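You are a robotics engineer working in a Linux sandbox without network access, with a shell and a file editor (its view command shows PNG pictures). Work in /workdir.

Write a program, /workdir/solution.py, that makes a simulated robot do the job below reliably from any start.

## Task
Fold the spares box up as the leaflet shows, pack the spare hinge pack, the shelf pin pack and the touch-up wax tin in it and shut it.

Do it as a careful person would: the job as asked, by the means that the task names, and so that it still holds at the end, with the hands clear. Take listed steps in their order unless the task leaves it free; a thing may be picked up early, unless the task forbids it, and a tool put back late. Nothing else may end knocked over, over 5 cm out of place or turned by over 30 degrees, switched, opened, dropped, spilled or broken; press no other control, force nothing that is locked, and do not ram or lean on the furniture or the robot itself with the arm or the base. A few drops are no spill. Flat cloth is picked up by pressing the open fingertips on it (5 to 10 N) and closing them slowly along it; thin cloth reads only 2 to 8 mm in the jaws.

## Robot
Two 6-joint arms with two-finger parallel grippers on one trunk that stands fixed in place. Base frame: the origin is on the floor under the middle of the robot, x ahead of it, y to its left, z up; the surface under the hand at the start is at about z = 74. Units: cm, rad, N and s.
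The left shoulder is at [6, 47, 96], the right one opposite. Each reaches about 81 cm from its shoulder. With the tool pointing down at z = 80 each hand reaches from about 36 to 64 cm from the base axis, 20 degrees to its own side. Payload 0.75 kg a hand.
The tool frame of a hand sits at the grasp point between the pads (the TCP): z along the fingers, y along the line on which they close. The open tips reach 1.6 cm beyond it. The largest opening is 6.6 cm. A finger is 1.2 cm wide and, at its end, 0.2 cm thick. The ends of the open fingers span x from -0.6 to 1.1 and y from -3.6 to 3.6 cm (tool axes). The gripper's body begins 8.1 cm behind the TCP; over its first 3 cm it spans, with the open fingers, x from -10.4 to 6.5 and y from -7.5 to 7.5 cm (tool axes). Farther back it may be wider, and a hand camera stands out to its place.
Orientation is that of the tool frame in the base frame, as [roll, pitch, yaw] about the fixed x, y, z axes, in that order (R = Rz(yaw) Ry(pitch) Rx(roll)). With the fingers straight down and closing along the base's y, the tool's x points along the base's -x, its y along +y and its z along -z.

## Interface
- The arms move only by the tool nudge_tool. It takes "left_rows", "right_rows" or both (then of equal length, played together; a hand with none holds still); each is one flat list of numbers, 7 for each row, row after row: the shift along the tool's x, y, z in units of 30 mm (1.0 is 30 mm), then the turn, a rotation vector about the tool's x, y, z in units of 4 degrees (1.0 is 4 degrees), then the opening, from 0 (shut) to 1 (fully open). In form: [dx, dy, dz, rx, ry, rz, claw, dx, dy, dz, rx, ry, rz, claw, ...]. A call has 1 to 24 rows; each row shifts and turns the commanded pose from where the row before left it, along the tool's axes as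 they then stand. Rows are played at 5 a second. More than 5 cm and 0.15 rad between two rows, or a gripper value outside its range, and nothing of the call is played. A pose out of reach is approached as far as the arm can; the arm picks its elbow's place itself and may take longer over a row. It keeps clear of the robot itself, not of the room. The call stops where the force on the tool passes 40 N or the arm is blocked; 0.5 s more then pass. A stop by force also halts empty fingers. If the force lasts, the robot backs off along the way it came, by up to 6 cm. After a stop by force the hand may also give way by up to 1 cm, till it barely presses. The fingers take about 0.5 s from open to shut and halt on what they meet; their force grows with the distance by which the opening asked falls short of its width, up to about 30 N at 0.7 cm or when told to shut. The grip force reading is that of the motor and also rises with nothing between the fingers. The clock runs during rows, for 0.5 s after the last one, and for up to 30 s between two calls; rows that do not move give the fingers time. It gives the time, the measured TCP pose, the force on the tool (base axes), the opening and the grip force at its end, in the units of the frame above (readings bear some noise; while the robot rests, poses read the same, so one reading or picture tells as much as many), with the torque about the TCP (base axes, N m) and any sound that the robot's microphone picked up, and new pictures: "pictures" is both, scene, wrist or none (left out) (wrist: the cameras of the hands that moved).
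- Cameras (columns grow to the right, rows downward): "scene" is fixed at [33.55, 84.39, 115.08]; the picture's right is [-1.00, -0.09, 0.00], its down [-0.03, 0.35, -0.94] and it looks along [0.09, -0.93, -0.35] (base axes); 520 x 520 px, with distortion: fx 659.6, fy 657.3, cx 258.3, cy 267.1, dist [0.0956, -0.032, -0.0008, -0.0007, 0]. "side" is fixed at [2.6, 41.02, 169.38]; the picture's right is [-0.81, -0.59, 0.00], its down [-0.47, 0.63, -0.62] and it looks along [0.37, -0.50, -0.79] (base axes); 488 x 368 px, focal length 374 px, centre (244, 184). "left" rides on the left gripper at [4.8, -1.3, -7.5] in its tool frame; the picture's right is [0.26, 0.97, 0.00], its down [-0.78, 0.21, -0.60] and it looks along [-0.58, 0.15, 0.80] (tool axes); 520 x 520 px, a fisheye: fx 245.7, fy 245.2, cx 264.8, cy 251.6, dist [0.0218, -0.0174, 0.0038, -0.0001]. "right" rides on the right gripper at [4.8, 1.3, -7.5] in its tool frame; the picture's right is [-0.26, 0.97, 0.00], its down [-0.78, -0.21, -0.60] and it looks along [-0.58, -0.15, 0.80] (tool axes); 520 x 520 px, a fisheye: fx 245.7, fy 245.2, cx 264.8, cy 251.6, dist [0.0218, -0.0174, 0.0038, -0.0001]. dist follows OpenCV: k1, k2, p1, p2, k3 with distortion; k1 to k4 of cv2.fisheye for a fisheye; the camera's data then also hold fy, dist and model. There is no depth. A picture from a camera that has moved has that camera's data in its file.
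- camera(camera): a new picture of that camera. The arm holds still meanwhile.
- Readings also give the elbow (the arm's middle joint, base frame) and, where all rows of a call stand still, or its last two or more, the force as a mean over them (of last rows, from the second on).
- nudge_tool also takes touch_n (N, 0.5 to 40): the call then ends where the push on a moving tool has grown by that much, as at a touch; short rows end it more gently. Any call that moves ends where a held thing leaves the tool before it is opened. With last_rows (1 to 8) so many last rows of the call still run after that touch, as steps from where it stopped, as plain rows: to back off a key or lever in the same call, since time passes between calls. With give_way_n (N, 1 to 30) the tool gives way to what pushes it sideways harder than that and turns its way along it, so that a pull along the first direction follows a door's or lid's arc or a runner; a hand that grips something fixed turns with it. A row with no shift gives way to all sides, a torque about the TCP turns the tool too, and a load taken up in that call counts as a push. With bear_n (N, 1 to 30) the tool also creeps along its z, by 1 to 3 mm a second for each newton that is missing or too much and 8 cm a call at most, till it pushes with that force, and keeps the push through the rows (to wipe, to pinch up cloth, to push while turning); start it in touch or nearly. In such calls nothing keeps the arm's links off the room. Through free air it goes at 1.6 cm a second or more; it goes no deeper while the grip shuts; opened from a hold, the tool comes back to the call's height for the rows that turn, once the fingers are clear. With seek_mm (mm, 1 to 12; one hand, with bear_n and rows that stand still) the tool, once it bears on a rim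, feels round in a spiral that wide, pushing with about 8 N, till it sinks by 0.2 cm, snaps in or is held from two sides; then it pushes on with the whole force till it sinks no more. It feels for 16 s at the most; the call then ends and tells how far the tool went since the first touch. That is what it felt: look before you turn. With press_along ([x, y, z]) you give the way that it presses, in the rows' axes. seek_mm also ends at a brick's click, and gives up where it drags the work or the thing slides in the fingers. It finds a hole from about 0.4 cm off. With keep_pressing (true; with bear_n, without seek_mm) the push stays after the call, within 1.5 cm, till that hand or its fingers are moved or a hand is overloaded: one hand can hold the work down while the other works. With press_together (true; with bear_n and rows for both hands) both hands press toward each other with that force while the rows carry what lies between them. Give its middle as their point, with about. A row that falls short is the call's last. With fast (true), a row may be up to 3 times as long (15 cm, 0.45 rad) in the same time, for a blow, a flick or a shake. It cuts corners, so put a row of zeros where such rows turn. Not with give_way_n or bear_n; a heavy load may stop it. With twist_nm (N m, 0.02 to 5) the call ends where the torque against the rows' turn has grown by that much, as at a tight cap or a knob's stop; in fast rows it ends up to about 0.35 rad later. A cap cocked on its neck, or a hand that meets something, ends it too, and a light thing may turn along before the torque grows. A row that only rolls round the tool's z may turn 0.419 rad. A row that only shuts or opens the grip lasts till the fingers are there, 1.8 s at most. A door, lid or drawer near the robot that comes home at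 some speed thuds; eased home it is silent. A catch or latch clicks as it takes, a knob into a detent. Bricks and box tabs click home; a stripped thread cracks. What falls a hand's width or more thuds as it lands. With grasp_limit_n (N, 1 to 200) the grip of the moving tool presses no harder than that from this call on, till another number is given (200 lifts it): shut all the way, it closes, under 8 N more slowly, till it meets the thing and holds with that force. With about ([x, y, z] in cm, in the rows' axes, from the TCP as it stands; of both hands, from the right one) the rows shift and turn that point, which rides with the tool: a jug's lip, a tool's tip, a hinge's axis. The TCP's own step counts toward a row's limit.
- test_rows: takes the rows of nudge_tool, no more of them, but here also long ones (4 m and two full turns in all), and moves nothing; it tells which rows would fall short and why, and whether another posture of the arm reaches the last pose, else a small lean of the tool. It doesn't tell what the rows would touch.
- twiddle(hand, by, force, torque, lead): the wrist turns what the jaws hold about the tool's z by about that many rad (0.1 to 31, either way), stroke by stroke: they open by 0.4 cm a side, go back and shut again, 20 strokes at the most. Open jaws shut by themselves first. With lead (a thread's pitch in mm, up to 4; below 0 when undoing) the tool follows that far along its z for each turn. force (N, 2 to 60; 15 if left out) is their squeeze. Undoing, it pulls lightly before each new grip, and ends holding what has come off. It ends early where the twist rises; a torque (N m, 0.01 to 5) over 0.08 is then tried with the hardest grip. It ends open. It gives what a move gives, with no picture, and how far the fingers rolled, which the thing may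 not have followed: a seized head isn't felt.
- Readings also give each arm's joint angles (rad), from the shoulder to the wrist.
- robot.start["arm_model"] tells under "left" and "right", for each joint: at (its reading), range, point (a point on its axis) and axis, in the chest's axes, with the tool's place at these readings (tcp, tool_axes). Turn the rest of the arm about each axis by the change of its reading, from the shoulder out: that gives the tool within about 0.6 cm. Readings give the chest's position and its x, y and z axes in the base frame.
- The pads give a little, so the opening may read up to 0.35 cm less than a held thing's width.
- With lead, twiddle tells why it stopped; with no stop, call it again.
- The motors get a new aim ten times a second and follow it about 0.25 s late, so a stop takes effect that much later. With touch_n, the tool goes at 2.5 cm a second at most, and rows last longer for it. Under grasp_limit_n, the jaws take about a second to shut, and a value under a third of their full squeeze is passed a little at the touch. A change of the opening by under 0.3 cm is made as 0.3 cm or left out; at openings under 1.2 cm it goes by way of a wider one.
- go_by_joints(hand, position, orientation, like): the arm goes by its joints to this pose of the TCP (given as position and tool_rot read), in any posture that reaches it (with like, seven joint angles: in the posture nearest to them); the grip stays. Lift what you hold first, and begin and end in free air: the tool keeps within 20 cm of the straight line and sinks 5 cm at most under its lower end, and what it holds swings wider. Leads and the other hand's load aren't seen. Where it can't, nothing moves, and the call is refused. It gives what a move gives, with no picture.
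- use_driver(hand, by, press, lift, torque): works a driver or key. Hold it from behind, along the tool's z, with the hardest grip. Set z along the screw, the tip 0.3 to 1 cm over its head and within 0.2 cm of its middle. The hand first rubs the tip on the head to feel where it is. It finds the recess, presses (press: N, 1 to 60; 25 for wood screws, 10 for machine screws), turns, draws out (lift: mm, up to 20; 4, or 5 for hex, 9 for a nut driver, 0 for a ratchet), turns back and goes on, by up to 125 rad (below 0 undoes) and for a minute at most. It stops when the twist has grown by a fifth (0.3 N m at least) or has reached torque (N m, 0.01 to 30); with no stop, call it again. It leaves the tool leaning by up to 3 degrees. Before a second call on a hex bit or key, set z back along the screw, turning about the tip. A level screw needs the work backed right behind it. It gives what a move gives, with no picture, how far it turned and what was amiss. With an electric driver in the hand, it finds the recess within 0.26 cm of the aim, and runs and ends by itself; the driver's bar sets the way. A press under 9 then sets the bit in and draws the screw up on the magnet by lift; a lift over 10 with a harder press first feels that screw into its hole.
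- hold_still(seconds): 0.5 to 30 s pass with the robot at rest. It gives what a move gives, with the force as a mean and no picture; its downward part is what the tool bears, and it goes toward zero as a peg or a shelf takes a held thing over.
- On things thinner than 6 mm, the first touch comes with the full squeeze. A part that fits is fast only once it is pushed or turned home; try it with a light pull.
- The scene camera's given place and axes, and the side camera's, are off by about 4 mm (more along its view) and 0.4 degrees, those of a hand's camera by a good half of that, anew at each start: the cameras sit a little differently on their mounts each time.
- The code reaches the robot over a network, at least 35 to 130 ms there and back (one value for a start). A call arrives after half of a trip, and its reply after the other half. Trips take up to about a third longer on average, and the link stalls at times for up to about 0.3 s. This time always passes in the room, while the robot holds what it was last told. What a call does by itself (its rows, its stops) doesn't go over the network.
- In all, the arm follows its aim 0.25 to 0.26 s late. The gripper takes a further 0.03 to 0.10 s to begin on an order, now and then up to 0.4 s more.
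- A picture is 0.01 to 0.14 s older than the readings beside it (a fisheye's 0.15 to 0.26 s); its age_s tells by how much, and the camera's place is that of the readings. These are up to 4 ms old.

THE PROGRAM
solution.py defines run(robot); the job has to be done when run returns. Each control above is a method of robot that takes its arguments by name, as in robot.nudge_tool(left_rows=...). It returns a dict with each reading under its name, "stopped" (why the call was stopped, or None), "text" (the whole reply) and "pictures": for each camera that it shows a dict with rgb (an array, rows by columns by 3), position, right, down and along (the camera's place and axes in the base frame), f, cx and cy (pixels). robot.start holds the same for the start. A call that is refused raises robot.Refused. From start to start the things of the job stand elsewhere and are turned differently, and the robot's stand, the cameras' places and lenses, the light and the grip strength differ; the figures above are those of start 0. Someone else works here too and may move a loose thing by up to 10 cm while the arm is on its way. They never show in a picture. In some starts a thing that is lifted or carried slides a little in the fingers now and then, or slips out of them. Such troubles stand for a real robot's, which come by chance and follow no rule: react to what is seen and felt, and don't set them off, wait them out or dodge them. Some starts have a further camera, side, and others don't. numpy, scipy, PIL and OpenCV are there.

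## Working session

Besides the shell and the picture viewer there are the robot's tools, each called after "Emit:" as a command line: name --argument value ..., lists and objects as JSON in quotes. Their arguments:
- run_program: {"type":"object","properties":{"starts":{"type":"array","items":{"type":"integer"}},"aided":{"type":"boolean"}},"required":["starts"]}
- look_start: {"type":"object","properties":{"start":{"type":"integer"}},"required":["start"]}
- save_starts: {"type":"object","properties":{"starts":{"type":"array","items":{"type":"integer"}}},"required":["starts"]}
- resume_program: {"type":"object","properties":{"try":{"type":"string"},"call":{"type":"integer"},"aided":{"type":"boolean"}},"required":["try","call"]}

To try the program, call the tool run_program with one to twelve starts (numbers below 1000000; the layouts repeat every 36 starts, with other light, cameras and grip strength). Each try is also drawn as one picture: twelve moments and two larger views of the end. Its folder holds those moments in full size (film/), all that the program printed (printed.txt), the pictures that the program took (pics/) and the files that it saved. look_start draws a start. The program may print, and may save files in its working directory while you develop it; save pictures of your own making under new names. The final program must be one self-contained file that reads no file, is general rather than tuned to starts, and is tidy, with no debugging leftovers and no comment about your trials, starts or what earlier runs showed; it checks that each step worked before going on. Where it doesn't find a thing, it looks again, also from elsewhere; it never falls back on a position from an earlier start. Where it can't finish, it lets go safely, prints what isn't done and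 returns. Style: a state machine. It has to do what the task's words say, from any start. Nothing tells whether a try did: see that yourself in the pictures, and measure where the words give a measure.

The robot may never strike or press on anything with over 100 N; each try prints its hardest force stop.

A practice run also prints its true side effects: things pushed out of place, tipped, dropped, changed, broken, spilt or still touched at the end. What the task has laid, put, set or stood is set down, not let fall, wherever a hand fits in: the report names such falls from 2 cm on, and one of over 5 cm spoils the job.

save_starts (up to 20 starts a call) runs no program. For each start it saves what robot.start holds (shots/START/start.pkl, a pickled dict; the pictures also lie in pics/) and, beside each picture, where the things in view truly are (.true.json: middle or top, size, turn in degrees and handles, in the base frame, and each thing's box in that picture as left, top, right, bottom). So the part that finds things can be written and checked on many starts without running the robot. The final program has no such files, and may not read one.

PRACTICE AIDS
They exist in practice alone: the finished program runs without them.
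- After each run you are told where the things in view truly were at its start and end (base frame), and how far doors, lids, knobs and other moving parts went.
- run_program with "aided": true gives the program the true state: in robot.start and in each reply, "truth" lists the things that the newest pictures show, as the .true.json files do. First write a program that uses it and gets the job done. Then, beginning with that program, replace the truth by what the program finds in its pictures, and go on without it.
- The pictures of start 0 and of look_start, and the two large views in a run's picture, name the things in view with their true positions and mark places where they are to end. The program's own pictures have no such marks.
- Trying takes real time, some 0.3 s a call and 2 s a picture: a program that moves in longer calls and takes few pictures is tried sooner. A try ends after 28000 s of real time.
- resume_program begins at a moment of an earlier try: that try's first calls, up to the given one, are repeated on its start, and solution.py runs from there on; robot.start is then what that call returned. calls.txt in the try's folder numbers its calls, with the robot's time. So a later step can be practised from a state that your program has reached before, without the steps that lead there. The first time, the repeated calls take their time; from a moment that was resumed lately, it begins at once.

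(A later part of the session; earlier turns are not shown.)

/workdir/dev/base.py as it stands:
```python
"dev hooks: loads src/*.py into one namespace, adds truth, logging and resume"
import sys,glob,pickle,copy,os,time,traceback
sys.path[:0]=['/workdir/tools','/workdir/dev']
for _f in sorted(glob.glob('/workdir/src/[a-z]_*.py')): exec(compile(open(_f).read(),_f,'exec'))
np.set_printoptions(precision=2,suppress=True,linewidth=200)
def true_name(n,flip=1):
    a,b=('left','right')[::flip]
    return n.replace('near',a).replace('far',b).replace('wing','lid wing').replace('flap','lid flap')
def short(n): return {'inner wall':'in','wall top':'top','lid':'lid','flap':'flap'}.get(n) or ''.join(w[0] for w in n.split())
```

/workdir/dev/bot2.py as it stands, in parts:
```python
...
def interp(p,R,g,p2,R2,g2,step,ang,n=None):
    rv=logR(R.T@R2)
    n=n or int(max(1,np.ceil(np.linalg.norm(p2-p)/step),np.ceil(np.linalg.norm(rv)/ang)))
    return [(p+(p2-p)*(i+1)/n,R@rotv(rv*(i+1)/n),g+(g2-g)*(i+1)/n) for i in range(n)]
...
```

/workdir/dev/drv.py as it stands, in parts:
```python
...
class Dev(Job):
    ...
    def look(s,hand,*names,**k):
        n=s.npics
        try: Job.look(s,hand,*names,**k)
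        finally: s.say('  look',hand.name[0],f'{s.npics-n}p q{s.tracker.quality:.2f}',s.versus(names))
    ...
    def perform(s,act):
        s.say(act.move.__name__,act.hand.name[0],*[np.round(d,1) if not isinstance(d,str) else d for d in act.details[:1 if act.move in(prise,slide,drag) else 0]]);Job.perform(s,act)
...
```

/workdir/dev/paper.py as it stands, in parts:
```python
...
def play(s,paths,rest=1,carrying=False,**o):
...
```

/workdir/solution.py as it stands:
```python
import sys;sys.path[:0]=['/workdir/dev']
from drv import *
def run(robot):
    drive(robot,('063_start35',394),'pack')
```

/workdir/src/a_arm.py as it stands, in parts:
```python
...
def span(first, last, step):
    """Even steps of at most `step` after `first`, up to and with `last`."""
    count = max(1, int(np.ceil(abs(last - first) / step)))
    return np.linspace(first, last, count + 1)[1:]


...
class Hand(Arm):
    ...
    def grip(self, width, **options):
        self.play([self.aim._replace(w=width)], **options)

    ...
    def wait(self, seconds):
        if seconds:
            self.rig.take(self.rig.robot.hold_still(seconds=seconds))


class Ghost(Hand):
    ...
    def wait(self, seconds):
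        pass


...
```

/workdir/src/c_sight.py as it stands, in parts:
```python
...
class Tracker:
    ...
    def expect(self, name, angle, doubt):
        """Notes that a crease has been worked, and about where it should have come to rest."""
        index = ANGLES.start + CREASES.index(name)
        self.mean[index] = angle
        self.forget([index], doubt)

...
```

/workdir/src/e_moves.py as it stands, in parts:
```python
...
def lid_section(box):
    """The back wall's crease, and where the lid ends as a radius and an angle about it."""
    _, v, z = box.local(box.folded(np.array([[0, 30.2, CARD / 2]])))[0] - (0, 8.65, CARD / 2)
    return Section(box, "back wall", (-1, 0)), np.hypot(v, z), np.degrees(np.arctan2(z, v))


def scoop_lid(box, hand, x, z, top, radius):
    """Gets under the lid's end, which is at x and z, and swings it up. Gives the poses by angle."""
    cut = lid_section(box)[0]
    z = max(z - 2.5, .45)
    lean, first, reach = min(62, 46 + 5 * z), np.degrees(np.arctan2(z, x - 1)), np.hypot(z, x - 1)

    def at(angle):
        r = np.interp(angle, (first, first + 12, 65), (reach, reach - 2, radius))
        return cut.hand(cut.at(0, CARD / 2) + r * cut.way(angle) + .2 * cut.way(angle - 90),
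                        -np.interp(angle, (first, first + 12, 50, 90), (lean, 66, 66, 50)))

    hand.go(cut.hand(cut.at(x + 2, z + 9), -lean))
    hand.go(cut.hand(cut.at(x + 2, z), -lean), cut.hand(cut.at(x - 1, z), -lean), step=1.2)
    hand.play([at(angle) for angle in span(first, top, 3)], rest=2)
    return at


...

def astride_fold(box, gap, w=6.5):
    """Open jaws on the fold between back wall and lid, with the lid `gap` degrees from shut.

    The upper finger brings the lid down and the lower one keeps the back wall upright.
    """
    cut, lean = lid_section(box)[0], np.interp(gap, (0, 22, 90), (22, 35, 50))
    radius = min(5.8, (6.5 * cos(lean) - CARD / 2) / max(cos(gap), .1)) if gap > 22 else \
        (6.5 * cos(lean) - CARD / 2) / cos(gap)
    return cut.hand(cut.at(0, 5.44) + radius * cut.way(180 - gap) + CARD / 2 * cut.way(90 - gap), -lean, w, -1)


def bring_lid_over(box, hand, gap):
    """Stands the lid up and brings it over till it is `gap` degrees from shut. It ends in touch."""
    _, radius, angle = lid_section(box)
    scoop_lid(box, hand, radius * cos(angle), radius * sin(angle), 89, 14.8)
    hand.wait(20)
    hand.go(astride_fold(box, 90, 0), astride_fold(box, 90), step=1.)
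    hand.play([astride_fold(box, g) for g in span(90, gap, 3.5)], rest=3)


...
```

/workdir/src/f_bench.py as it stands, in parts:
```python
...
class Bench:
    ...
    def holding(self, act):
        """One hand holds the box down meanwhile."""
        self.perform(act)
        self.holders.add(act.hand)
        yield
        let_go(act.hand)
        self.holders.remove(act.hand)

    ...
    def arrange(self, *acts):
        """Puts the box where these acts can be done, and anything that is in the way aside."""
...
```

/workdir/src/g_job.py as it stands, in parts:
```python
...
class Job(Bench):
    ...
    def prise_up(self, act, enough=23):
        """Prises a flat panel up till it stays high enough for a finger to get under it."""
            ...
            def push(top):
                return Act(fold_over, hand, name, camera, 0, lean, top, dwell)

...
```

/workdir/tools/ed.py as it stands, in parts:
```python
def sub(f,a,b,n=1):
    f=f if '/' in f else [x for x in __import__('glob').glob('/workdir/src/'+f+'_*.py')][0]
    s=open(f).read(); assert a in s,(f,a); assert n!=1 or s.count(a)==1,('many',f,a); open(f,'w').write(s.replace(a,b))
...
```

```bash
cd /workdir; cat src/f_bench.py
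```

```text
# ---------------------------------------------------------------------------------- the bench

EYE = np.array([4.8, 0, -9.1])      # about where a hand's camera is, in tool axes from the tips
REACH = 59.                         # from shoulder to wrist, with the elbow still well bent
HOME = np.array([38., -4, 0])       # where the box is within easy reach of both hands
NOTHING = np.zeros((0, 3))
WALL_GRIPS = {"front wall": (0, -8.33, ((-1, 0), (1, 0))),
              "near side": (-9.65, 0, ((0, 1), (0, -1))), "far side": (9.65, 0, ((0, 1), (0, -1)))}


class Act:
    """A move with the hand that is to make it."""

    def __init__(self, move, hand, *details):
        self.move, self.hand, self.details = move, hand, details

    def poses(self, box):
        ghost = Ghost()
        self.move(box, ghost, *self.details)
        return ghost.poses


Plan = namedtuple("Plan", "cost carrier in_the_way")


def peering(eye, target, camera):
    """The open hand with its camera at `eye`, pointing at the target."""
    R = axes(np.subtract(target, eye), camera)
    return Pose(eye - R @ EYE, R, OPEN)


class Bench:
    """What is on the table, and how to get about, look at things and find room to work."""

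    def __init__(self, robot):
        self.rig = Rig(robot)
        self.tracker = Tracker(self.rig.hands)
        self.items = items()
        self.solids, self.edge, self.bare = [PLATFORM], None, None
        self.views = {}         # each hand's newest picture
        self.holders = set()    # the hands that are holding the box
        self.packed = set()

    @property
    def box(self):
        return self.tracker.box

    @property
    def loose(self):
        return [item for item in self.items if item.centre is not None and item not in self.packed]

    def hand(self, end):
        """The hand on the side of the front wall (-1) or of the lid (1)."""
        return self.rig.hands[0 if end * self.tracker.flip > 0 else 1]

    def other(self, hand):
        return self.rig.hands[hand is self.rig.hands[0]]

    # ------------------------------------------------------------------ getting about

    def relief(self, without=None):
        """A function that gives the height of the highest thing near each of some points."""
        points = np.vstack([self.box.cloud()] + [item.points() for item in self.items
                                                 if item.centre is not None and item is not without])
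        heights = np.full((200, 200), TABLE, np.float32)

        def cells(at):
            return tuple(np.clip(np.rint(at[:, :2] + (50, 100)), 0, 199).astype(int).T)

        np.maximum.at(heights, cells(points), points[:, 2])
        heights = cv2.dilate(heights, cv2.getStructuringElement(cv2.MORPH_ELLIPSE, (7, 7)))
        return lambda at: heights[cells(at)]

    def clearance(self, hand, points):
        """By how much these points of a hand keep off the furniture and the other hand."""
        other = self.other(hand)
        elbow, wrist = other.forward(other.angles + other.offset)[2][2:4]
        body = np.vstack([hand_points([other.pose]), np.linspace(elbow, wrist, 10)])
        return min(cKDTree(body).query(points)[0].min() - 3,
                   *(solid.gap(points)[0] - .8 for solid in self.solids))

    def route(self, hand, goal, item=None, cargo=NOTHING):
        """A path through free air to above the goal, as low as the things on the table allow."""
        start, relief = hand.aim, self.relief(item)
        ways = [[start, goal]]
        for x, z in ((34, 0), (28, 0), (34, 90), (28, 98)):
            stops = [pose._replace(p=np.array([x, pose.p[1], max(z, start.p[2], goal.p[2])]))
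                     for pose in (start, goal)]
            ways += [[start, stops[0], stops[1], goal],
                     [start, stops[0], stops[0]._replace(R=goal.R), goal],
                     [start, stops[1]._replace(R=start.R), stops[1], goal]]
        best = -.7, None
        for stops in ways:
            try:
                path = [start] + [pose for a, b in zip(stops, stops[1:]) for pose in hand.sweep(a, b)]
            except Fault:
                continue
            clouds = [np.vstack([hand_points([pose]), pose.p + cargo @ pose.R.T]) for pose in path]
            heights = maximum_filter1d([pose.p[2] + (relief(cloud) + 1.2 - cloud[:, 2]).max()
                                        for pose, cloud in zip(path, clouds)], 3)
            rises = [max(0, height - pose.p[2]) * Z for height, pose in zip(heights, path)]
            path = [pose._replace(p=pose.p + rise) for pose, rise in zip(path, rises)]
            if all(hand.inverse(pose) is not None for pose in path):
                clear = self.clearance(hand, np.vstack([c + r for c, r in zip(clouds, rises)][1:]))
                best = max(best, (clear, path), key=lambda way: way[0])
                if clear > 0:
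                    break
        if best[1] is None:
            raise Fault(f"no free way for the {hand.name} hand to {np.round(goal.p)}")
        return best[1]

    def travel(self, hand, goal):
        if strides(hand.aim, goal, .3, 1) > 1 or hand.aim.w != goal.w:
            hand.play(self.route(hand, goal) + [goal], rest=0)

    def park(self, hand):
        if hand not in self.holders:
            side = np.sign(hand.shoulder[1])
            self.travel(hand, Pose(np.array([30, 40 * side, 96]), axes(-Z, -X), OPEN))

    # ------------------------------------------------------------------ looking

    def picture(self, hand):
        aim = hand.aim
        hand.play([aim], rest=2)
        if strides(hand.pose, aim, .8, 3) > 1:
            hand.anchor()
            hand.go(aim, rest=3)
        picture = self.rig.robot.camera(camera=hand.name)["pictures"][hand.name]
        self.views[hand] = View(hand, picture, hand in self.views and self.views[hand].tones)
        return self.views[hand]

    def vantages(self, hand, target, distance, tilts):
        """Poses in free air from which the hand's camera sees the target, each with its joints' way there."""
        box, relief, now = self.box, self.relief(), hand.angles + hand.offset
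        for tilt in tilts:
            for bearing in range(0, 360, 60) if tilt else [0]:
                eye = target + distance * box.way(sin(tilt) * sin(bearing), sin(tilt) * cos(bearing), cos(tilt))
                for camera in ((-1, 0), (0, 1), (0, -1), (1, 0)):
                    pose = peering(eye, target, box.way(*camera))
                    q, points = hand.inverse(pose), hand_points([pose])
                    if (q is not None and q[4] > .4 and abs(q[5]) < 2.6 and self.clearance(hand, points) > 1
                            and (points[:, 2] - relief(points)).min() > 1.5):
                        yield pose, np.abs(q - now).sum()

    def tour(self, hand, ranked, count):
        """Takes pictures from the first few of these poses that differ well from each other."""
        been = []
        for pose in ranked:
            if len(been) < count and all(strides(pose, old, 8, 50) > 1 for old in been):
                try:
                    path = self.route(hand, pose)
                except Fault:
                    continue
                been.append(pose)
                hand.play(path + [pose], rest=0)
                yield self.picture(hand)

    def knows(self, names):
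        return all(self.tracker.doubt(name) < 3 for name in names)

    def look(self, hand, *names, here=True):
        """Finds the box's place and the angles of these creases; from elsewhere if need be."""
        if here and self.tracker.see(self.picture(hand)) and self.knows(names):
            return
        box = self.box
        rim = box.rim()[0][np.isin(SHAPE.panel, [0, *map(NAMES.index, names)])]
        target = (2 * rim[-len(rim) // 3:].mean(0) + box.origin) / 3 if names else box.at(0, 0, 3)
        for hand in [hand] + [self.other(hand)] * (not self.holders):
            self.park(self.other(hand))
            for distance in (23, 33):
                options = [(self.tracker.worth(self.views[hand].imagined(pose), names) - .5 * way, pose)
                           for pose, way in self.vantages(hand, target, distance, (0, 20, 40))]
                options.sort(key=lambda option: -option[0])
                for view in self.tour(hand, [pose for _, pose in options], 2):
                    if self.tracker.see(view, 13) and self.knows(names):
                        return
        raise Fault("can't make out the " + (" and the ".join(names) or "box"))

    def perform(self, act):
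        """Goes to where a move begins, makes sure of the box's place from there, and makes it."""
        self.park(self.other(act.hand))
        self.travel(act.hand, act.poses(self.box)[0])
        if not self.tracker.see(self.picture(act.hand)):
            self.look(act.hand, here=False)
        if self.slack([act], self.box)[0] < -1:
            raise Fault("the box has been moved")
        self.travel(act.hand, act.poses(self.box)[0])
        box = self.box
        self.tracker.loosen(.25 if self.holders else .5, {})
        act.move(box, act.hand, *act.details)

    @contextmanager
    def holding(self, act):
        """One hand holds the box down meanwhile."""
        self.perform(act)
        self.holders.add(act.hand)
        yield
        let_go(act.hand)
        self.holders.remove(act.hand)

    # ------------------------------------------------------------------ finding room

    def traces(self, acts, box, stops=()):
        """The points that the box and the hands pass, and those of them that need the table."""
        hands = [hand_points(poses[::max(1, len(poses) // 14)] + poses[-1:])
                 for poses in (act.poses(box) for act in acts)]
        hands = np.vstack(hands + [NOTHING])
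        feet = [place.at(u, v) for place in (box, *stops) for u in (-7, 7) for v in (-8, 14)]
        return (np.vstack([hands, *(place.cloud()[::2] for place in (box, *stops))]),
                np.vstack([hands[hands[:, 2] < TABLE + .7], feet]))

    def slack(self, acts, box, shifts=np.zeros((1, 3)), stops=()):
        """For each shift of the box, how many cm of room and reach these acts have to spare."""
        points, low = self.traces(acts, box, stops)
        spare = [solid.gap(points, shifts) - 1.1 for solid in self.solids] + [self.edge.gap(low, shifts) - 1]
        for act in acts:
            hand = act.hand
            wrists = np.array([pose.p - hand.hand * pose.R[:, 2] for pose in act.poses(box)]) - hand.shoulder
            spare.append(REACH - np.linalg.norm(wrists + shifts[:, None], axis=2).max(1))
        return np.min(spare, 0)

    def feasible(self, acts, box):
        """Whether the joints' ranges allow these acts."""
        angles = [act.hand.inverse(pose) for act in acts for pose in act.poses(box)[::3]]
        return all(q is not None and q[4] > .2 for q in angles)

    def in_the_way(self, acts, box, stops=()):
        points = self.traces(acts, box, stops)[0]
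        return {item for item in self.loose if item.solid().gap(points)[0] < 1.2}

    def carriers(self, place):
        """The acts that might take the box to a place."""
        box = self.box
        walls = [name for name in WALL_GRIPS if 75 < box[name] < 105]
        if "front wall" in walls:
            walls = ["front wall"]
        for lean in (0, 20):
            for end in (-1, 1):
                for u, v, cameras in map(WALL_GRIPS.get, walls):
                    for camera in cameras:
                        yield Act(slide, self.hand(end), place, u, v, camera, lean)
        if not walls:
            for v, lean in ((6, 12), (6, 28), (0, 20), (12, 20), (-6, 20), (18, 20)):
                for end in (-1, 1):
                    yield Act(drag, self.hand(end), place, end, v, lean)

    def plan(self, acts):
        """The cheapest way to get room for these acts: where to take the box and what to put aside."""
        box = self.box
        best = Plan(np.inf, None, set())
        spare = self.slack(acts, box)[0]
        if spare > -.8 and self.feasible(acts, box):
            blocking = self.in_the_way(acts, box)
            best = Plan(8 * len(blocking) + 40 * max(0, -spare), None, blocking)
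            if best.cost == 0:
                return best
        turnable = any(75 < box[name] < 105 for name in WALL_GRIPS)
        shifts = np.array([(x, y, 0) for x in np.arange(27, 52, .75) for y in np.arange(-28, 22, 2.)])
        options = []
        for yaw in np.arange(-36, 37, 4.) if turnable else box.place[2:]:
            turned = box.moved([0, 0, yaw])
            places, spare = shifts + (0, 0, yaw), self.slack(acts, turned, shifts)
            points = self.traces(acts, turned)[0]
            costs = (2 + 4 * np.maximum(0, 1.5 - spare) + 40 * np.maximum(0, -spare)
                     + sum(8 * (item.solid().gap(points, shifts) < 2) for item in self.loose)
                     + .1 * np.linalg.norm((places - box.place) * (1, 1, .3), axis=1)
                     + .15 * np.linalg.norm((places - HOME * (1, box.flip, 1)) * (1, 1, .5), axis=1))
            options += [(cost, place) for cost, place, fits in zip(costs, places, spare > -.8) if fits]
        for cost, place in sorted(options, key=lambda option: option[0])[:120:2]:
            if cost < best.cost and self.feasible(acts, box.moved(place)):
                stops = waypoints(box, place)[::-3]
                carrier = next((act for act in self.carriers(place)
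                                if self.slack([act], box, stops=stops)[0] > min(0, self.slack([], box)[0]) - .4
                                and self.feasible([act], box)), None)
                if carrier:
                    there = self.in_the_way(acts, box.moved(place))
                    underway = self.in_the_way([carrier], box, stops)
                    best = min(best, Plan(cost + 8 * len(underway - there), carrier, there | underway),
                               key=lambda plan: plan.cost)
        return best

    def arrange(self, *acts):
        """Puts the box where these acts can be done, and anything that is in the way aside."""
        for _ in range(6):
            plan = self.plan(acts)
            if plan.cost == np.inf:
                raise Fault("no room to work")
            for item in plan.in_the_way:
                self.put_aside(item)
            if not plan.carrier:
                return
            self.perform(plan.carrier)
            self.tracker.mean[PLACE] = plan.carrier.details[0]
            self.tracker.forget(PLACE, [2, 2, 6])
            self.look(plan.carrier.hand)
        raise Fault("the box won't go where there is room")

    # ------------------------------------------------------------------ the loose things

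    def sweep_table(self, hand):
        """Pictures of the table from high up: the middle, the back, the front and the hand's own end."""
        side = np.sign(hand.shoulder[1])
        self.park(self.other(hand))
        for eye, target in (((33, 8, 114), (39, 0)), ((35, 12, 114), (58, 0)), ((33, 14, 112), (24, 4)),
                            ((34, 38, 114), (37, 42)), ((38, 38, 114), (62, 38))):
            self.travel(hand, peering(np.array(eye) * (1, side, 1), (target[0], target[1] * side, TABLE), -X))
            yield self.picture(hand)

    def sight(self, item, view):
        """Whether the picture shows the item well enough to grasp it."""
        self.tracker.place_camera(view)
        item.error = np.inf
        item.spot(view)
        return item.error < .22

    def locate(self, item):
        """Finds an item: where it was last seen, else all over the table."""
        for _ in range(3):
            if item.centre is not None:
                hand = self.nearest(item)
                self.park(self.other(hand))
                for distance in (24, 34):
                    options = sorted(self.vantages(hand, item.centre, distance, (0, 20, 38)),
                                     key=lambda option: option[1] + 5 * option[0].R[2, 2])
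                    before = item.centre
                    if any(self.sight(item, view) for view in self.tour(hand, [pose for pose, _ in options], 2)):
                        return
                if item.error < np.inf and np.linalg.norm(item.centre - before) > 3:
                    continue
            item.error = np.inf
            for hand in self.rig.hands:
                for view in self.sweep_table(hand):
                    item.spot(view)
        raise Fault("can't find the " + item.name)

    def nearest(self, item):
        return min(self.rig.hands, key=lambda hand: np.linalg.norm(hand.shoulder - item.centre))

    def grasps(self, item, hand):
        """The poses in which the hand can take the item across its width, the most upright first."""
        others = [other.solid() for other in self.loose if other is not item]
        card = cKDTree(self.box.cloud())
        out = unit((item.centre - hand.shoulder) * (1, 1, 0))
        for lean in range(0, 41, 8):
            found = []
            for yaw in item.yaw + np.arange(0, 360, 30 if item.round else 180):
                along, across, _ = spin(Z, yaw).T
                fingers = (along * np.sign(along @ out) * sin(lean) + across * (across @ out) * sin(lean / 4)
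                           - Z * cos(lean))
                height = max(.6, item.lying[2] - 2.2) + .6 * sin(lean)
                pose = Pose(item.centre + height * Z, axes(fingers, along), OPEN)
                points, q = hand_points([pose]), hand.inverse(pose)
                if (q is not None and abs(q[5]) < 2.8 and self.clearance(hand, points) > 0
                        and np.linalg.norm(pose.p - hand.hand * pose.R[:, 2] - hand.shoulder) < REACH + .5):
                    room = min(card.query(points)[0].min() - .5, *(s.gap(points)[0] for s in others), 1)
                    found.append((abs(q[5]) - 4 * room, pose))
            if found:
                return [pose for _, pose in sorted(found, key=lambda option: option[0])]
        raise Fault("can't reach the " + item.name)

    def pick(self, item, hand):
        """Takes hold of an item, after a last look from right above it."""
        self.park(self.other(hand))
        for _ in range(4):
            aimed = self.grasps(item, hand)[0]
            self.travel(hand, aimed._replace(p=aimed.p - 9 * aimed.R[:, 2]))
            before = item.centre
            if not self.sight(item, self.picture(hand)) and (
                    item.error == np.inf or np.linalg.norm(item.centre - before) > 1):
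                self.locate(item)
            elif item.error >= .22:
                item.centre = before
                break
            elif np.linalg.norm(item.centre - before) < 1.5:
                break
        else:
            raise Fault(f"the {item.name} won't keep still")
        grasp = min(self.grasps(item, hand), key=lambda pose: strides(pose, aimed, 1, 1))
        hand.go(grasp._replace(p=grasp.p - (item.lying[2] + 1) * grasp.R[:, 2]))
        hand.settle(grasp.R[:, :2].T, .2)
        hand.go(grasp, step=.8)
        hand.grip(0, rest=4, grasp_limit_n=20)
        hand.relax()
        if not -.8 < hand.width - item.lying[1] < .5:
            raise Fault("missed the " + item.name)

    def carry(self, item, hand, goal):
        """Carries the held item low over the table and sets it down with the hand at `goal`."""
        start, width = hand.aim, hand.width
        cargo = (item.points() - start.p) @ start.R
        path = self.route(hand, goal, item, cargo)
        try:
            hand.play(path + glide(path[-1], [goal._replace(p=goal.p + Z)], 1.2), rest=1, carrying=True)
            hand.settle((X, Y), .2)
            hand.go(goal, step=.3, carrying=True)
        finally:
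            shift = goal.R @ start.R.T
            item.centre = (hand.pose.p + shift @ (item.centre - start.p)) * (1, 1, 0) + TABLE * Z
            item.yaw += np.degrees(turn_of(shift)[2])
        if hand.width < width - 1:
            raise Fault("lost the " + item.name)
        hand.grip(min(OPEN, width + 1), rest=3)
        hand.relax()
        hand.shift(-8 * goal.R[:, 2], step=1.2, rest=0)

    def put_aside(self, item):
        """Sets an item down on bare table, out of the way of the box and within easy reach."""
        self.locate(item)
        hand = self.nearest(item)
        self.pick(item, hand)
        start = hand.aim
        taken = cKDTree(np.vstack([self.box.cloud(), *(o.points() for o in self.loose if o is not item)]))
        ring = np.array([(7 * cos(a), 7 * sin(a), 0) for a in range(0, 360, 30)])
        spots = [np.array([x, y * np.sign(hand.shoulder[1]), TABLE])
                 for x in range(30, 56, 3) for y in range(24, 60, 3)]
        spots = [spot for spot in spots if (self.bare.query(spot + ring)[0] < 1).mean() > .85 and taken.query(spot)[0] > 9.5
                 and all(solid.gap(spot + ring + 6 * Z)[0] > 3 for solid in self.solids)]
        spots.sort(key=lambda spot: .15 * np.linalg.norm(spot - item.centre) - min(abs(spot[1]), 50))
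        along = unit(start.R[:, 0] * (1, 1, 0))
        level = axes(start.R[:, 2] - np.cross(Z, along) * (np.cross(Z, along) @ start.R[:, 2]), along)
        for spot in spots:
            goal = Pose(spot + (start.p - item.centre), level, 0)
            if hand.inverse(goal) is not None and self.clearance(hand, hand_points([goal])) > 0:
                return self.carry(item, hand, goal)
        raise Fault("nowhere to put the " + item.name)
```

```bash
cd /workdir; cat src/g_job.py; cat dev/drv.py go.sh
```

```text
# ---------------------------------------------------------------------------------- the job

SIDES = ["far side", "near side"]
EARS = ["far front ear", "near front ear", "far back ear", "near back ear"]
WINGS = ["far wing", "near wing"]


def reach_berth(box, hand, u, v, camera):
    """Where the hand sets an item down in the box."""
    hand.go(box.hand(u, v, 9, camera, 0, 6), box.hand(u, v, .9, camera, 0, 6))


class Job(Bench):
    """The state machine. Each state checks its own work and gives the next state."""

    def __init__(self, robot):
        super().__init__(robot)
        self.state = self.survey

    # ------------------------------------------------------------------ taking stock

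    def find_blank(self, view):
        """Looks for the flat blank anywhere before the robot, either way round."""
        trials = []
        for flip in (1, -1):
            trial = copy.copy(self.tracker)
            trial.flip, trial.mean = flip, self.tracker.mean.copy()
            trial.mean[PLACE] = 40, -5 * flip, 0
            trial.forget(JITTER, [.06] * 3 + [.002] * 3)
            trial.mean = trial.search(view, 26, 48)
            trials.append((trial.fit(view, trial.mean.copy(), (25, 20, 14, 9, 6, 4)), flip))
        fit, flip = max(trials, key=lambda trial: trial[0].quality)
        if fit.quality > .65:
            self.tracker.flip = flip
            self.tracker.adopt_fit(view, fit)
        return fit.quality > .65

    def map_room(self, views):
        """Finds the table, the leaflet and the items in the pictures from high up."""
        for view in views:
            self.tracker.place_camera(view)
        box = self.box
        self.edge = find_table_edge(views, box)
        grid = np.array([(x, y, TABLE) for x in range(15, 70) for y in range(-70, 71)])
        self.bare = cKDTree(grid[table_evidence(views, box, grid) < 0])
        self.solids = [PLATFORM, find_leaflet([views[1], views[6]], box)]
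        if self.solids[1] is None:
            raise Fault("can't find the leaflet")
        for item in self.items:
            item.error = np.inf
            for view in views:
                item.spot(view)

    def calibrate(self, end):
        """Learns a hand's errors from pictures of the blank in several postures, and from a touch."""
        hand, box = self.hand(end), self.box
        self.park(self.other(hand))
        options = [pose for v in (6 + 14 * end, 6 + 2 * end)
                   for pose, _ in self.vantages(hand, box.at(0, v), 19, (0, 40))]
        joints, chosen = np.array([hand.solve(pose) for pose in options]), [0]
        while len(chosen) < 5:
            chosen.append(np.linalg.norm(joints[:, None] - joints[chosen], axis=2).min(1).argmax())
        for view in self.tour(hand, [options[k] for k in sorted(chosen, key=lambda k: joints[k, 5])], 5):
            self.tracker.see(view, 13)
        spot = self.box.hand(0, 6 + 17 * end, 6, (0, end))
        self.travel(hand, spot)
        hand.go(raised(spot, 1.4), rest=0)
        hand.go(raised(spot, -.6), step=.3, rest=2)
        self.tracker.touch(hand, TABLE + CARD)
        hand.go(spot, rest=0)

    def survey(self):
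        views, found = [], False
        for hand in self.rig.hands:
            hand.anchor()
        for hand in self.rig.hands:
            for view in self.sweep_table(hand):
                views.append(view)
                if found:
                    self.tracker.see(view, 13)
                else:
                    found = self.find_blank(view)
        if not found:
            raise Fault("can't find the blank")
        self.map_room(views)
        for end in (1, -1):
            self.calibrate(end)
        self.map_room(views)
        for item in self.items:
            if item.centre is None:
                self.locate(item)
        return self.sides

    # ------------------------------------------------------------------ folding

    def prise_up(self, act, enough=23):
        """Prises a flat panel up till it stays high enough for a finger to get under it."""
        name = act.details[0]
        for _ in range(8):
            if self.box[name] > enough:
                return
            self.perform(act)
            self.tracker.expect(name, self.box[name] + 16, 10)
            self.look(act.hand, name)
        raise Fault(f"the {name} won't come off the table")

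    def fold_to(self, name, least, aim, top, act_for, jostled=()):
        """Overfolds a panel, further each time, till it comes to rest at `least` degrees or more."""
        for _ in range(4):
            act = act_for(top)
            self.perform(act)
            self.tracker.expect(name, aim - 4, 13)
            for other, angle, doubt in jostled:
                self.tracker.expect(other, angle, doubt)
            self.look(act.hand, name)
            if self.box[name] >= least:
                return
            top = min(top + min(aim - self.box[name], 10), 168)
        raise Fault(f"the {name} won't stay up")

    def side_acts(self, name, top=152):
        return (Act(prise, self.hand(-1), name, (0, -1), 4), Act(press, self.hand(1), 1, 4, 25),
                Act(fold_over, self.hand(-1), name, (0, 1), -4, 12, top, 20))

    def sides(self):
        while todo := [name for name in SIDES if self.box[name] < 82]:
            name = min(todo, key=lambda side: self.plan(self.side_acts(side)).cost)
            lift, hold, push = self.side_acts(name)
            self.arrange(*[lift] * (self.box[name] <= 23), hold, push)
            self.prise_up(lift)
            self.arrange(hold, push)
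            ears = [(ear, -30, 12) for ear in EARS if PANELS[ear].parent == name]
            with self.holding(hold):
                self.fold_to(name, 82, 92, 150, lambda top: self.side_acts(name, top)[2], ears)
        return self.crease_inner_wall

    def crease_inner_wall(self):
        """Gives the inner wall its first crease while there is still room for the hand."""
        if self.box["inner wall"] <= 17:
            act = Act(prise, self.hand(-1), "inner wall", (-1, 0))
            self.arrange(act)
            self.prise_up(act, 17)
        return self.ears

    def ears(self):
        for name in EARS:
            u, end = np.sign(PANELS[name].crease[:2]).astype(int)
            side, hand = PANELS[name].parent, self.hand(end)
            if self.tracker.doubt(name) > 4:
                self.look(hand, name, here=False)
            if self.box[name] < 70:
                def sweep(top):
                    return Act(sweep_ear, hand, name, 21 if u > 0 else 12, top)

                hold = Act(clamp, self.other(hand), -end, u, *((6, 25) if end < 0 else (-1.5, 15)))
                self.arrange(hold, sweep(150))
                with self.holding(hold):
                    self.tracker.expect(side, 90, 2)
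                    self.tracker.loosen(0, {ear: 6 for ear in EARS if PANELS[ear].parent == side})
                    self.look(hand, name, here=False)
                    self.fold_to(name, 70, 85, 150, sweep)
                self.tracker.loosen(.3, {side: 3})
        return self.front_wall

    def front_wall(self):
        hand, creases = self.hand(-1), ("front wall", "wall top", "inner wall")
        hold = Act(press, self.hand(1), 1, 3.5, 35)
        lift, crack, roll = (Act(move, hand) for move in (lift_front_wall, break_wall_top, roll_wall_over))

        def work(act, angles, doubts):
            self.perform(act)
            for expectation in zip(creases, angles, doubts):
                self.tracker.expect(*expectation)

        self.arrange(hold, lift, roll)
        with self.holding(hold):
            if self.box["front wall"] < 15:
                work(lift, (37, 4, min(self.box["inner wall"], 38)), (8, 3, 6))
                self.look(hand, "front wall")
            if self.box["front wall"] < 60:
                if self.box["wall top"] < 35:
                    work(crack, (22, 56, 25), (8, 12, 6))
                    self.look(hand, "front wall")
                self.rig.clicks = 0
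                work(roll, (90, 80, 100), (4, 2, 2))
            for ear in EARS[:2]:
                self.tracker.expect(ear, 90, 1)
            for height, lean in ((2, 10), (1.2, 12), (3, 14), (2, -8), (2, 16)):
                if self.rig.clicks >= 2:
                    break
                self.perform(Act(lock_wall, hand, height, lean))
        self.look(hand, "front wall")
        if self.rig.clicks < 1 or abs(self.box["front wall"] - 90) > 8:
            raise Fault("the tabs haven't gone into their slots")
        return self.crease_lid

    def lid_lift(self, name):
        return Act(prise, self.hand(1), name, (-1, 0) if name == "flap" else (0, 1))

    def crease_lid(self):
        """Gives the wings and the flap their first creases while the lid lies flat."""
        for name in WINGS + ["flap"]:
            if self.box[name] <= 23:
                self.arrange(self.lid_lift(name))
                self.prise_up(self.lid_lift(name))
        return self.back_wall

    def back_wall(self):
        hand = self.hand(1)
        hold, up, down = Act(press, self.hand(-1), -1, -2, 25), Act(raise_back_wall, hand), Act(lay_lid_back, hand)
        self.arrange(hold, up)
        with self.holding(hold):
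            if lid_section(self.box)[2] < 8:
                self.perform(up)
                self.tracker.expect("back wall", 32, 6)
                self.tracker.expect("lid", 9, 5)
                self.look(hand, "back wall", here=False)
            if lid_section(self.box)[2] < 15:
                raise Fault("the back wall hasn't come up")
            self.perform(down)
            self.tracker.expect("back wall", 1, 3)
            self.tracker.expect("lid", 2, 3)
            self.look(hand, "lid", here=False)
        return self.lid_flaps

    def lid_flaps(self):
        hand, hold = self.hand(1), Act(press, self.hand(-1), -1, 16.2, 30)
        for name, camera, lean, dwell, least, aim, first in (
                *((wing, (0, -1), 12, 15, 84, 91, 150) for wing in WINGS), ("flap", (-1, 0), 0, 0, 58, 68, 134)):
            def push(top):
                return Act(fold_over, hand, name, camera, 0, lean, top, dwell)

            if self.box[name] < least:
                self.arrange(hold, push(first))
                with self.holding(hold):
                    self.tracker.expect("back wall", 0, 1)
                    self.tracker.expect("lid", 0, 1)
                    self.fold_to(name, least, aim, first, push)
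                self.tracker.loosen(.2, {"back wall": 2, "lid": 2})
        return self.pack

    # ------------------------------------------------------------------ packing and shutting

    def pack(self):
        for item in self.items:
            if item in self.packed:
                continue
            self.locate(item)
            hand = self.nearest(item)
            if self.grasps(item, hand)[0].R[2, 2] > -.999:
                self.put_aside(item)
                self.locate(item)
            end = -1 if hand is self.hand(-1) else 1
            berth = Act(reach_berth, hand, *item.berth, (0, end))
            self.arrange(berth)
            self.look(hand, here=False)
            self.pick(item, hand)
            goal = berth.poses(self.box)[-1]
            self.carry(item, hand, goal._replace(p=hand.aim.p[2] * Z + goal.p * (1, 1, 0) + CARD * Z, w=0))
            if not self.sight(item, self.picture(hand)):
                self.locate(item)
            if (np.abs(self.box.local(item.points())) > (9.4, 8.3, 5.2)).any():
                raise Fault(f"the {item.name} isn't in the box")
            self.packed.add(item)
        return self.shut

    def lid_gap(self):
        return 180 - self.box["back wall"] - self.box["lid"]

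    def shut(self):
        front, back = self.hand(-1), self.hand(1)
        brace = Act(press, front, -1, -8.75, 42, 12, 0, 5.5)
        lift, over = Act(lift_lid, back, 50), Act(bring_lid_over, back, 45)
        self.arrange(brace, lift, over, Act(tuck_reach, front))
        self.perform(brace)
        self.holders.add(front)
        for _ in range(3):
            if lid_section(self.box)[2] < 7.5:
                self.perform(lift)
                self.tracker.expect("back wall", 8, 6)
                self.tracker.expect("lid", 8, 6)
                self.look(back, "lid", here=False)
        self.perform(over)
        self.holders = {back}
        front.bear(0 * Z)
        front.go(*(self.box.hand(0, v, z, (0, 1), 42) for v, z in ((-9.5, 7), (-15, 9))), step=1.)
        for name in EARS[2:]:
            self.tracker.expect(name, 90, 1)
        return self.tuck

    def tuck(self):
        """With the lid nearly down, pushes the flap inside the front wall and presses the lid home."""
        front, back = self.hand(-1), self.hand(1)
        box, asked, short = self.box, 45, 0
        for _ in range(3):
            back.play([astride_fold(box, g) for g in span(asked, 24 - short, 3)], rest=3)
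            asked = 24 - short
            self.tracker.expect("back wall", 90, 2)
            self.tracker.expect("lid", 66, 7)
            self.look(front, "lid", "flap", here=False)
            if abs(self.lid_gap() - 24) < 3:
                break
            short += self.lid_gap() - 24
        box, gap, flap = self.box, self.lid_gap(), self.box["flap"]
        short = gap - asked
        self.travel(front, raised(box.hand(0, -17, 0, (0, 1), 45), 11))
        front.go(on_flap(box, gap, flap - 22, 2.8), step=1.)
        front.load = box.way(0, 3)
        front.play([on_flap(box, gap, angle, 2.8) for angle in span(flap - 22, 108, 7)], rest=2)
        gaps = span(gap, 11, 1.6)
        self.rig.play({back: [astride_fold(box, g - short) for g in gaps],
                       front: [on_flap(box, g, 110, np.interp(g, (11, gap), (1.6, 2.8))) for g in gaps]}, rest=2)
        front.relax()
        front.shift(box.way(0, -7, 2.5), step=.8)
        back.play([astride_fold(box, g - short) for g in span(11, -2, 2)])
        back.wait(15)
        back.shift(box.way(0, .8, 1), step=.5, rest=0)
        back.shift(9 * Z, step=1., rest=0)
        self.holders.clear()
        self.tracker.expect("flap", 88, 3)
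        return self.check

    def check(self):
        self.tracker.expect("back wall", 88, 4)
        self.tracker.expect("lid", 88, 10)
        self.tracker.loosen(.5, {})
        self.hand(1).wait(10)
        self.look(self.hand(-1), "lid", here=False)
        if self.lid_gap() > 4:
            raise Fault("the lid hasn't stayed shut")
        for hand in self.rig.hands:
            self.park(hand)

    # ------------------------------------------------------------------ running

    def step(self):
        self.state = self.state()


def run(robot):
    job = Job(robot)
    while job.state:
        job.step()
"dev driver: runs the job with truth printed beside the estimates"
from base import *
import base
class Spy:
    def __init__(s,robot): s.robot=robot;s.start=robot.start;s.Refused=robot.Refused;s.n=0;s.pics=0;s.T={};s.log=[];s.note(robot.start);s.time=robot.start['time_s']
    def note(s,r):
        s.fresh=set()
        for t in r.get('truth') or []: n=t['name'].replace('spares box ','');s.T[n]=t;s.fresh.add(n)
    def __getattr__(s,name):
        f=getattr(s.robot,name)
        def call(**kw):
            r=f(**kw);s.n+=1;s.note(r);s.time=r.get('time_s',s.time)
            s.log.append(dict(kind=name,time=s.time,T=dict(s.T),r={k:v for k,v in r.items() if k not in('pictures','truth')}));return r
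        return call
class Dev(Job):
    quiet=False
    def say(s,*a):
        if not s.quiet:print(f'#{s.rig.robot.n}',*a)
    def versus(s,names=None):
        spy=s.rig.robot;box=s.box;out=[]
        for n in CREASES:
            t=spy.T.get(true_name(n,box.flip));e=box[n]
            if t is None: 
                if n in (names or ()):out.append(f'{short(n)}={e:.0f}')
            elif n in (names or ()) or (names is None and abs(t['now'])>1.5) or (abs(e-t['now'])>8 and true_name(n,box.flip) in spy.fresh and s.tracker.doubt(n)<4):
                out.append(f"{short(n)}={e:.0f}/{t['now']:.0f}"+('' if true_name(n,box.flip) in spy.fresh else '?'))
        t=spy.T.get('spares box')
        return ' '.join(out)+' @%.1f,%.1f,%.0f'%tuple(box.place)+(' e%.1f,%.1f,%.0f'%(box.place[0]-t['centre'][0],box.place[1]-t['centre'][1],(box.place[2]-t['yaw']+90)%180-90) if t else '')
    def look(s,hand,*names,**k):
        n=s.npics
        try: Job.look(s,hand,*names,**k)
        finally: s.say('  look',hand.name[0],f'{s.npics-n}p q{s.tracker.quality:.2f}',s.versus(names))
    npics=0
    def picture(s,hand):
        s.npics+=1;v=Job.picture(s,hand);spy=s.rig.robot
        spy.log[-1]['pic']=dict(hand=hand.name,joints=hand.angles,width=hand.width,mean=s.tracker.mean.copy(),spread=s.tracker.spread.copy(),flip=s.tracker.flip,tones=v.tones);return v
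    def perform(s,act):
        s.say(act.move.__name__,act.hand.name[0],*[np.round(d,1) if not isinstance(d,str) else d for d in act.details[:1 if act.move in(prise,slide,drag) else 0]]);Job.perform(s,act)
    def put_aside(s,item): s.say('aside',item.name);Job.put_aside(s,item)
    def sight(s,item,view):
        r=Job.sight(s,item,view);t=s.rig.robot.T.get(item.name)
        s.say('  sight',item.name.split()[-2],'%.2f'%item.error,*([item.centre[:2]-t['centre'][:2],round((item.yaw-t['yaw']+90)%180-90)] if t and item.centre is not None else []),'' if item.lying==item.size else item.lying);return r
    def snapshot(s):
        spy=s.rig.robot;d=dict(s.__dict__);d['state']=s.state.__name__;s.rig.robot=None;s.rig.reading={k:v for k,v in s.rig.reading.items() if k not in('pictures','truth')}
        d['views']={h:copy.copy(v) for h,v in s.views.items()}
        for v in d['views'].values(): v.colour=v.card=None
        pickle.dump(d,open(f'snap_{spy.n:04d}_{d["state"]}.pkl','wb'));s.rig.robot=spy
def drive(robot,FROM=None,until=None,cls=Dev):
    spy=Spy(robot)
    if robot.start['time_s']>0:
        j=cls.__new__(cls);f=glob.glob(f'/workdir/runs/{FROM[0]}*/snap_{FROM[1]:04d}_*.pkl')[0];j.__dict__.update(pickle.load(open(f,'rb')));j.rig.robot=spy;j.state=getattr(j,j.state);spy.n=FROM[1]
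    else: j=cls(spy)
    base.JOB=j
    try:
        while j.state and j.state.__name__!=until:
            name=j.state.__name__;t=time.time();print(f'== {name} #{spy.n} t={spy.time:.0f}',j.versus() if j.edge else '')
            if j.edge:j.snapshot()
            j.step()
        if j.state:j.snapshot()
        print('END',j.versus(),spy.n,j.npics)
    except Exception as e: print('EXC',repr(e)[:200],[f'{x.name}:{x.lineno}' for x in traceback.extract_tb(e.__traceback__)[1:]])
    finally: pickle.dump(spy.log,open('log.pkl','wb'))
    return j
def resume(robot,run,call,cls=Dev):
    spy=Spy(robot);j=cls.__new__(cls);f=glob.glob(f'/workdir/runs/{run}*/snap_{call:04d}_*.pkl')[0];j.__dict__.update(pickle.load(open(f,'rb')));j.rig.robot=spy;j.state=getattr(j,j.state);spy.n=call
    base.JOB=j;return j
def tru(name):
    j=base.JOB;t=j.rig.robot.T.get(true_name(name,j.box.flip));return t['now'] if t else np.nan
def force(hand):
    return np.array([e for e in base.JOB.rig.robot.log if hand.name+'_force' in e['r']][-1]['r'][hand.name+'_force'])
_take=Rig.take
def take(s,reply):
    _take(s,reply)
    if hasattr(s.robot,'log'): s.robot.log[-1]['arms']={h.name:dict(aim=h.aim,pose=h.pose,command=h.command,reported=h.reported,load=h.load,trim=h.trim,q=h.angles,offset=h.offset,stand=h.stand,heading=h.heading,meant=h.meant) for h in s.hands}
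Rig.take=take
#!/bin/bash
# go.sh RUN CALL UNTIL [class]
cat > /workdir/solution.py <<F
import sys;sys.path[:0]=['/workdir/dev']
from drv import *
def run(robot):
    drive(robot,('$1',${2:-0}),'$3')
F
```

```bash
cd /workdir; cat tools/ed.py; cat tools/lg2.py; cat dev/paper.py; cat > /tmp/e1.py <<'EOF'
from ed import *
cut('e','def scoop_lid(','def astride_fold(','''def take_flap(box, hand, slope):
    """Grips the flap by its faces. Gives the hand's pose for any angle of the lid's end and of the flap."""
    cut, radius, rest = lid_section(box)

    def at(angle, slope, w=0., out=2.2):
        return cut.hand(cut.at(0, CARD / 2) + radius * cut.way(angle) + out * cut.way(slope), slope - 90, w)

    hand.go(at(rest, slope, OPEN, 9))
    hand.go(at(rest, slope, OPEN, 3.1), step=.8)
    hand.go(at(rest, slope, 1.5, 3.1), rest=3, grasp_limit_n=200)
    hand.go(at(rest, slope, 1.5), step=.4)
    hand.grip(0, rest=3)
    return at


def raise_back_wall(box, hand):
    """Stands the back wall and the lid up, then lays them back so that the lid can be worked."""
    first = max(50, box["flap"])
    at = take_flap(box, hand, first)
    arc = [at(angle, np.interp(angle, (0, 92), (first, 80))) for angle in np.linspace(0, 92, 32)]
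    hand.play(arc, rest=2)
    hand.wait(2)
    hand.play(arc[::-1])
    hand.wait(15)
    hand.go(at(0, first, 3), at(0, first, 3, 8), step=1., rest=0)


def lift_lid(box, hand, top):
    """Lifts the lid by its flap, so that it stays far enough off the table to get under it."""
    rest, flap = lid_section(box)[2], box["flap"]
    at = take_flap(box, hand, rest + flap)
    hand.play([at(angle, angle + flap) for angle in span(rest, top, 3)])
    hand.wait(8)
    hand.play([at(angle, angle + flap) for angle in span(top, 25, 4)])
    hand.go(at(25, 25 + flap, 5), at(25, 25 + flap, 5, 8), rest=0)


def stand_lid_up(box, hand):
    """Gets under the lid's end and swings it upright."""
    cut, radius, rest = lid_section(box)
    x, z = radius * cos(rest), max(radius * sin(rest) - 2.5, .45)
    lean, first, reach = min(62, 46 + 5 * z), np.degrees(np.arctan2(z, x - 1)), np.hypot(z, x - 1)

    def at(angle):
        r = np.interp(angle, (first, first + 12, 65), (reach, reach - 2, 14.8))
        return cut.hand(cut.at(0, CARD / 2) + r * cut.way(angle) + .2 * cut.way(angle - 90),
                        -np.interp(angle, (first, first + 12, 50, 90), (lean, 66, 66, 50)))

    hand.go(cut.hand(cut.at(x + 3.5, z + 10), -lean))
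    hand.go(cut.hand(cut.at(x + 3.5, z), -lean), cut.hand(cut.at(x - 1, z), -lean), step=1.2)
    hand.play([at(angle) for angle in span(first, 89, 3)], rest=2)


''')
sub('e','''    _, radius, angle = lid_section(box)
    scoop_lid(box, hand, radius * cos(angle), radius * sin(angle), 89, 14.8)
''','''    stand_lid_up(box, hand)
''')
cut('g','''        return self.crease_lid

    def lid_lift''','    def lid_flaps','''        return self.back_wall

    def back_wall(self):
        """Stands the back wall up, with the flap for a handle."""
        hand = self.hand(1)
        lift, hold = Act(prise, hand, "flap", (-1, 0)), Act(press, self.hand(-1), -1, -2, 25)
        up = Act(raise_back_wall, hand)
        self.arrange(lift, hold, up)
        self.prise_up(lift, 10)
        with self.holding(hold):
            self.perform(up)
            for expectation in (("back wall", 1, 3), ("lid", 2, 3), ("flap", 30, 10)):
                self.tracker.expect(*expectation)
            self.look(hand, "lid", "flap")
        return self.lid_flaps

''')
sub('g','''            if self.box[name] < least:
                self.arrange(hold, push(first))
''','''            if self.box[name] < least:
                lift = Act(prise, hand, name, (-1, 0) if name == "flap" else (0, 1))
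                self.arrange(*[lift] * (self.box[name] <= 23), hold, push(first))
                self.prise_up(lift)
''')
sub('g','((2, 10), (1.2, 12), (3, 14), (2, -8), (2, 16))','((3, 14), (2, 16), (3.5, 18), (1.2, 12), (2, -8))')
EOF
PYTHONPATH=tools python3 /tmp/e1.py; cat >> dev/drv.py <<'EOF'
Dev.crease_lid=Job.back_wall
def short(n):
    return {'far wing':'fW','near wing':'nW','flap':'flap','lid':'lid','inner wall':'in','wall top':'top'}.get(n) or ''.join(w[0] for w in n.split())
EOF
./go.sh 064 476 pack; ls runs | tail -5
```

```text
def sub(f,a,b,n=1):
    f=f if '/' in f else [x for x in __import__('glob').glob('/workdir/src/'+f+'_*.py')][0]
    s=open(f).read(); assert a in s,(f,a); assert n!=1 or s.count(a)==1,('many',f,a); open(f,'w').write(s.replace(a,b))
def cut(f,a,b,new):
    "replace from the start of a up to (not including) b"
    f=f if '/' in f else [x for x in __import__('glob').glob('/workdir/src/'+f+'_*.py')][0]
    s=open(f).read(); assert s.count(a)==1,('count',s.count(a),a); i=s.index(a); k=s.index(b,i+1) if b else len(s); open(f,'w').write(s[:i]+new+s[k:])
"python3 tools/lg2.py RUN first last hand names... : per-call log (call numbers as in the job)"
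import sys;sys.path[:0]=['/workdir/dev']
from drv import *
d=glob.glob('/workdir/runs/'+sys.argv[1]+'*')[0];L=pickle.load(open(d+'/log.pkl','rb'))
m=re.search(r'#(\d+)',open(d+'/printed.txt').read());n0=int(m[1]) if m else 0
a,b,h=int(sys.argv[2]),int(sys.argv[3]),{'l':'left','r':'right'}[sys.argv[4]];box=None
for i,e in enumerate(L,n0+1):
    if 'pic' in e: p=e['pic'];box=Box(p['mean'][PLACE],p['mean'][ANGLES],p['flip'])
    if a<=i<=b and 'arms' in e:
        r=e['r'];A=e['arms'][h];T=e['T'];t=T['spares box']
        print(i,'aim',box.local(A['aim'].p).round(1),'err',((A['pose'].p-A['aim'].p)@box.R).round(1),'w%.1f %.0fN'%(r[h+'_grip_width'],r[h+'_grip_force']),'F',np.round(r[h+'_force']).astype(int),' '.join('%.0f'%T[true_name(n,box.flip)]['now'] if true_name(n,box.flip) in T else '-' for n in sys.argv[5:]),t['centre'][:2],int(t['yaw']),*re.findall('heard:.*',r['text']),(r['stopped'] or '')[:60])
"paper run from a snapshot: perfect tracking, the box does what is expected. python3 dev/paper.py RUNDIR [call] [until]"
import sys;sys.path[:0]=['/workdir/dev']
from drv import *
import drv,base
class Fake:
    Refused=RuntimeError;n=0;T={};fresh=set();time=0;rows=0
    def hold_still(s,seconds): s.time+=seconds;s.n+=1
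    def __init__(s): s.log=[{}]
def play(s,paths,rest=1,carrying=False,**o):
    n=max(map(len,paths.values()))+rest;s.robot.n+=(n+23)//24;s.robot.time+=n*.2+.7*((n+23)//24)
    for arm,path in paths.items():
        full=glide(arm.aim,path,3,6.7)
        for p in full:
            q=arm.solve(p)
            pts=hand_points([p])
            for k,sol in enumerate(JOB.solids):
                g=sol.gap(pts)[0]
                if g<0: JOB.warn(f'hits solid {k} {g:.1f}')
            if pts[:,2].min()<TABLE-.7: JOB.warn('under table %.1f'%pts[:,2].min())
            if JOB.other(arm) not in paths:
                d=cKDTree(hand_points([JOB.other(arm).pose])).query(pts)[0].min()
                if d<1.5: JOB.warn(f'hands {d:.1f}')
        arm.angles=q-arm.offset;arm.aim=path[-1];arm.width=path[-1].w if path[-1].w>0 else min(arm.width,JOB.held)
        if 'grasp_limit_n' in o and o['grasp_limit_n']==10: arm.width=5.6;arm.squeeze=8
Rig.play=play;Rig.take=lambda s,r:None
def see(s,view,reach=0):
    s.quality=1;s.forget(ANGLES,1);s.forget(PLACE,.1);return True
Tracker.see=see
class Paper(Dev):
    held=0.;warned=None
    def warn(s,m):
        k=(s.doing,m.split()[:-1])
        if k!=s.warned: print('   !!',s.doing,m)
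        s.warned=k
    def picture(s,hand):
        s.npics+=1;hand.play([hand.aim],rest=2);s.rig.robot.n+=1;v=s.views[hand].imagined(hand.aim);return v
    def look(s,hand,*names,**k): Job.look(s,hand,*names,**k)
    def perform(s,act):
        s.doing=act.move.__name__;t=time.time()
        if VERB or act.move in(slide,drag):s.say(act.move.__name__,act.hand.name[0],*[np.round(d,1) if not isinstance(d,str) else d for d in act.details[:3]])
        Job.perform(s,act);s.doing='after '+s.doing
        if act.move is lock_wall:s.rig.clicks+=2
    def sight(s,item,view): item.error=.1;return True
    def pick(s,item,hand): s.held=item.lying[1];s.doing='pick';Job.pick(s,item,hand);s.held=0
    def carry(s,item,hand,goal): s.held=item.lying[1];s.doing='carry';Job.carry(s,item,hand,goal);s.held=0
    def snapshot(s):pass
VERB='-v' in sys.argv;args=[a for a in sys.argv[1:] if a!='-v']
def paper(d,call=None,until=None):
    global JOB
    f=sorted(glob.glob(f'/workdir/runs/{d}*/snap_{int(call):04d}_*.pkl' if call else f'/workdir/runs/{d}*/snap_*.pkl'))[0]
    j=JOB=Paper.__new__(Paper);j.__dict__.update(pickle.load(open(f,'rb')));j.rig.robot=Fake();j.state=getattr(j,j.state);j.doing='';t0=time.time()
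    print(f[14:],np.round(j.box.place,1))
    try:
        while j.state and j.state.__name__!=until:
            name=j.state.__name__;t=time.time();j.state=j.state()
            if VERB:print('==',name,'done #%d t=%.0f cpu %.1f'%(j.rig.robot.n,j.rig.robot.time,time.time()-t))
    except Fault as e: print('   FAULT in',name,e,[f'{x.name}:{x.lineno}' for x in traceback.extract_tb(e.__traceback__)[1:]])
    print('   end #%d t=%.0f pics %d cpu %.0f'%(j.rig.robot.n,j.rig.robot.time,j.npics,time.time()-t0),np.round(j.box.place,1));return j
if __name__=='__main__': paper(*args)
060_start35
061_start35
062_start35
063_start35
064_start35
```

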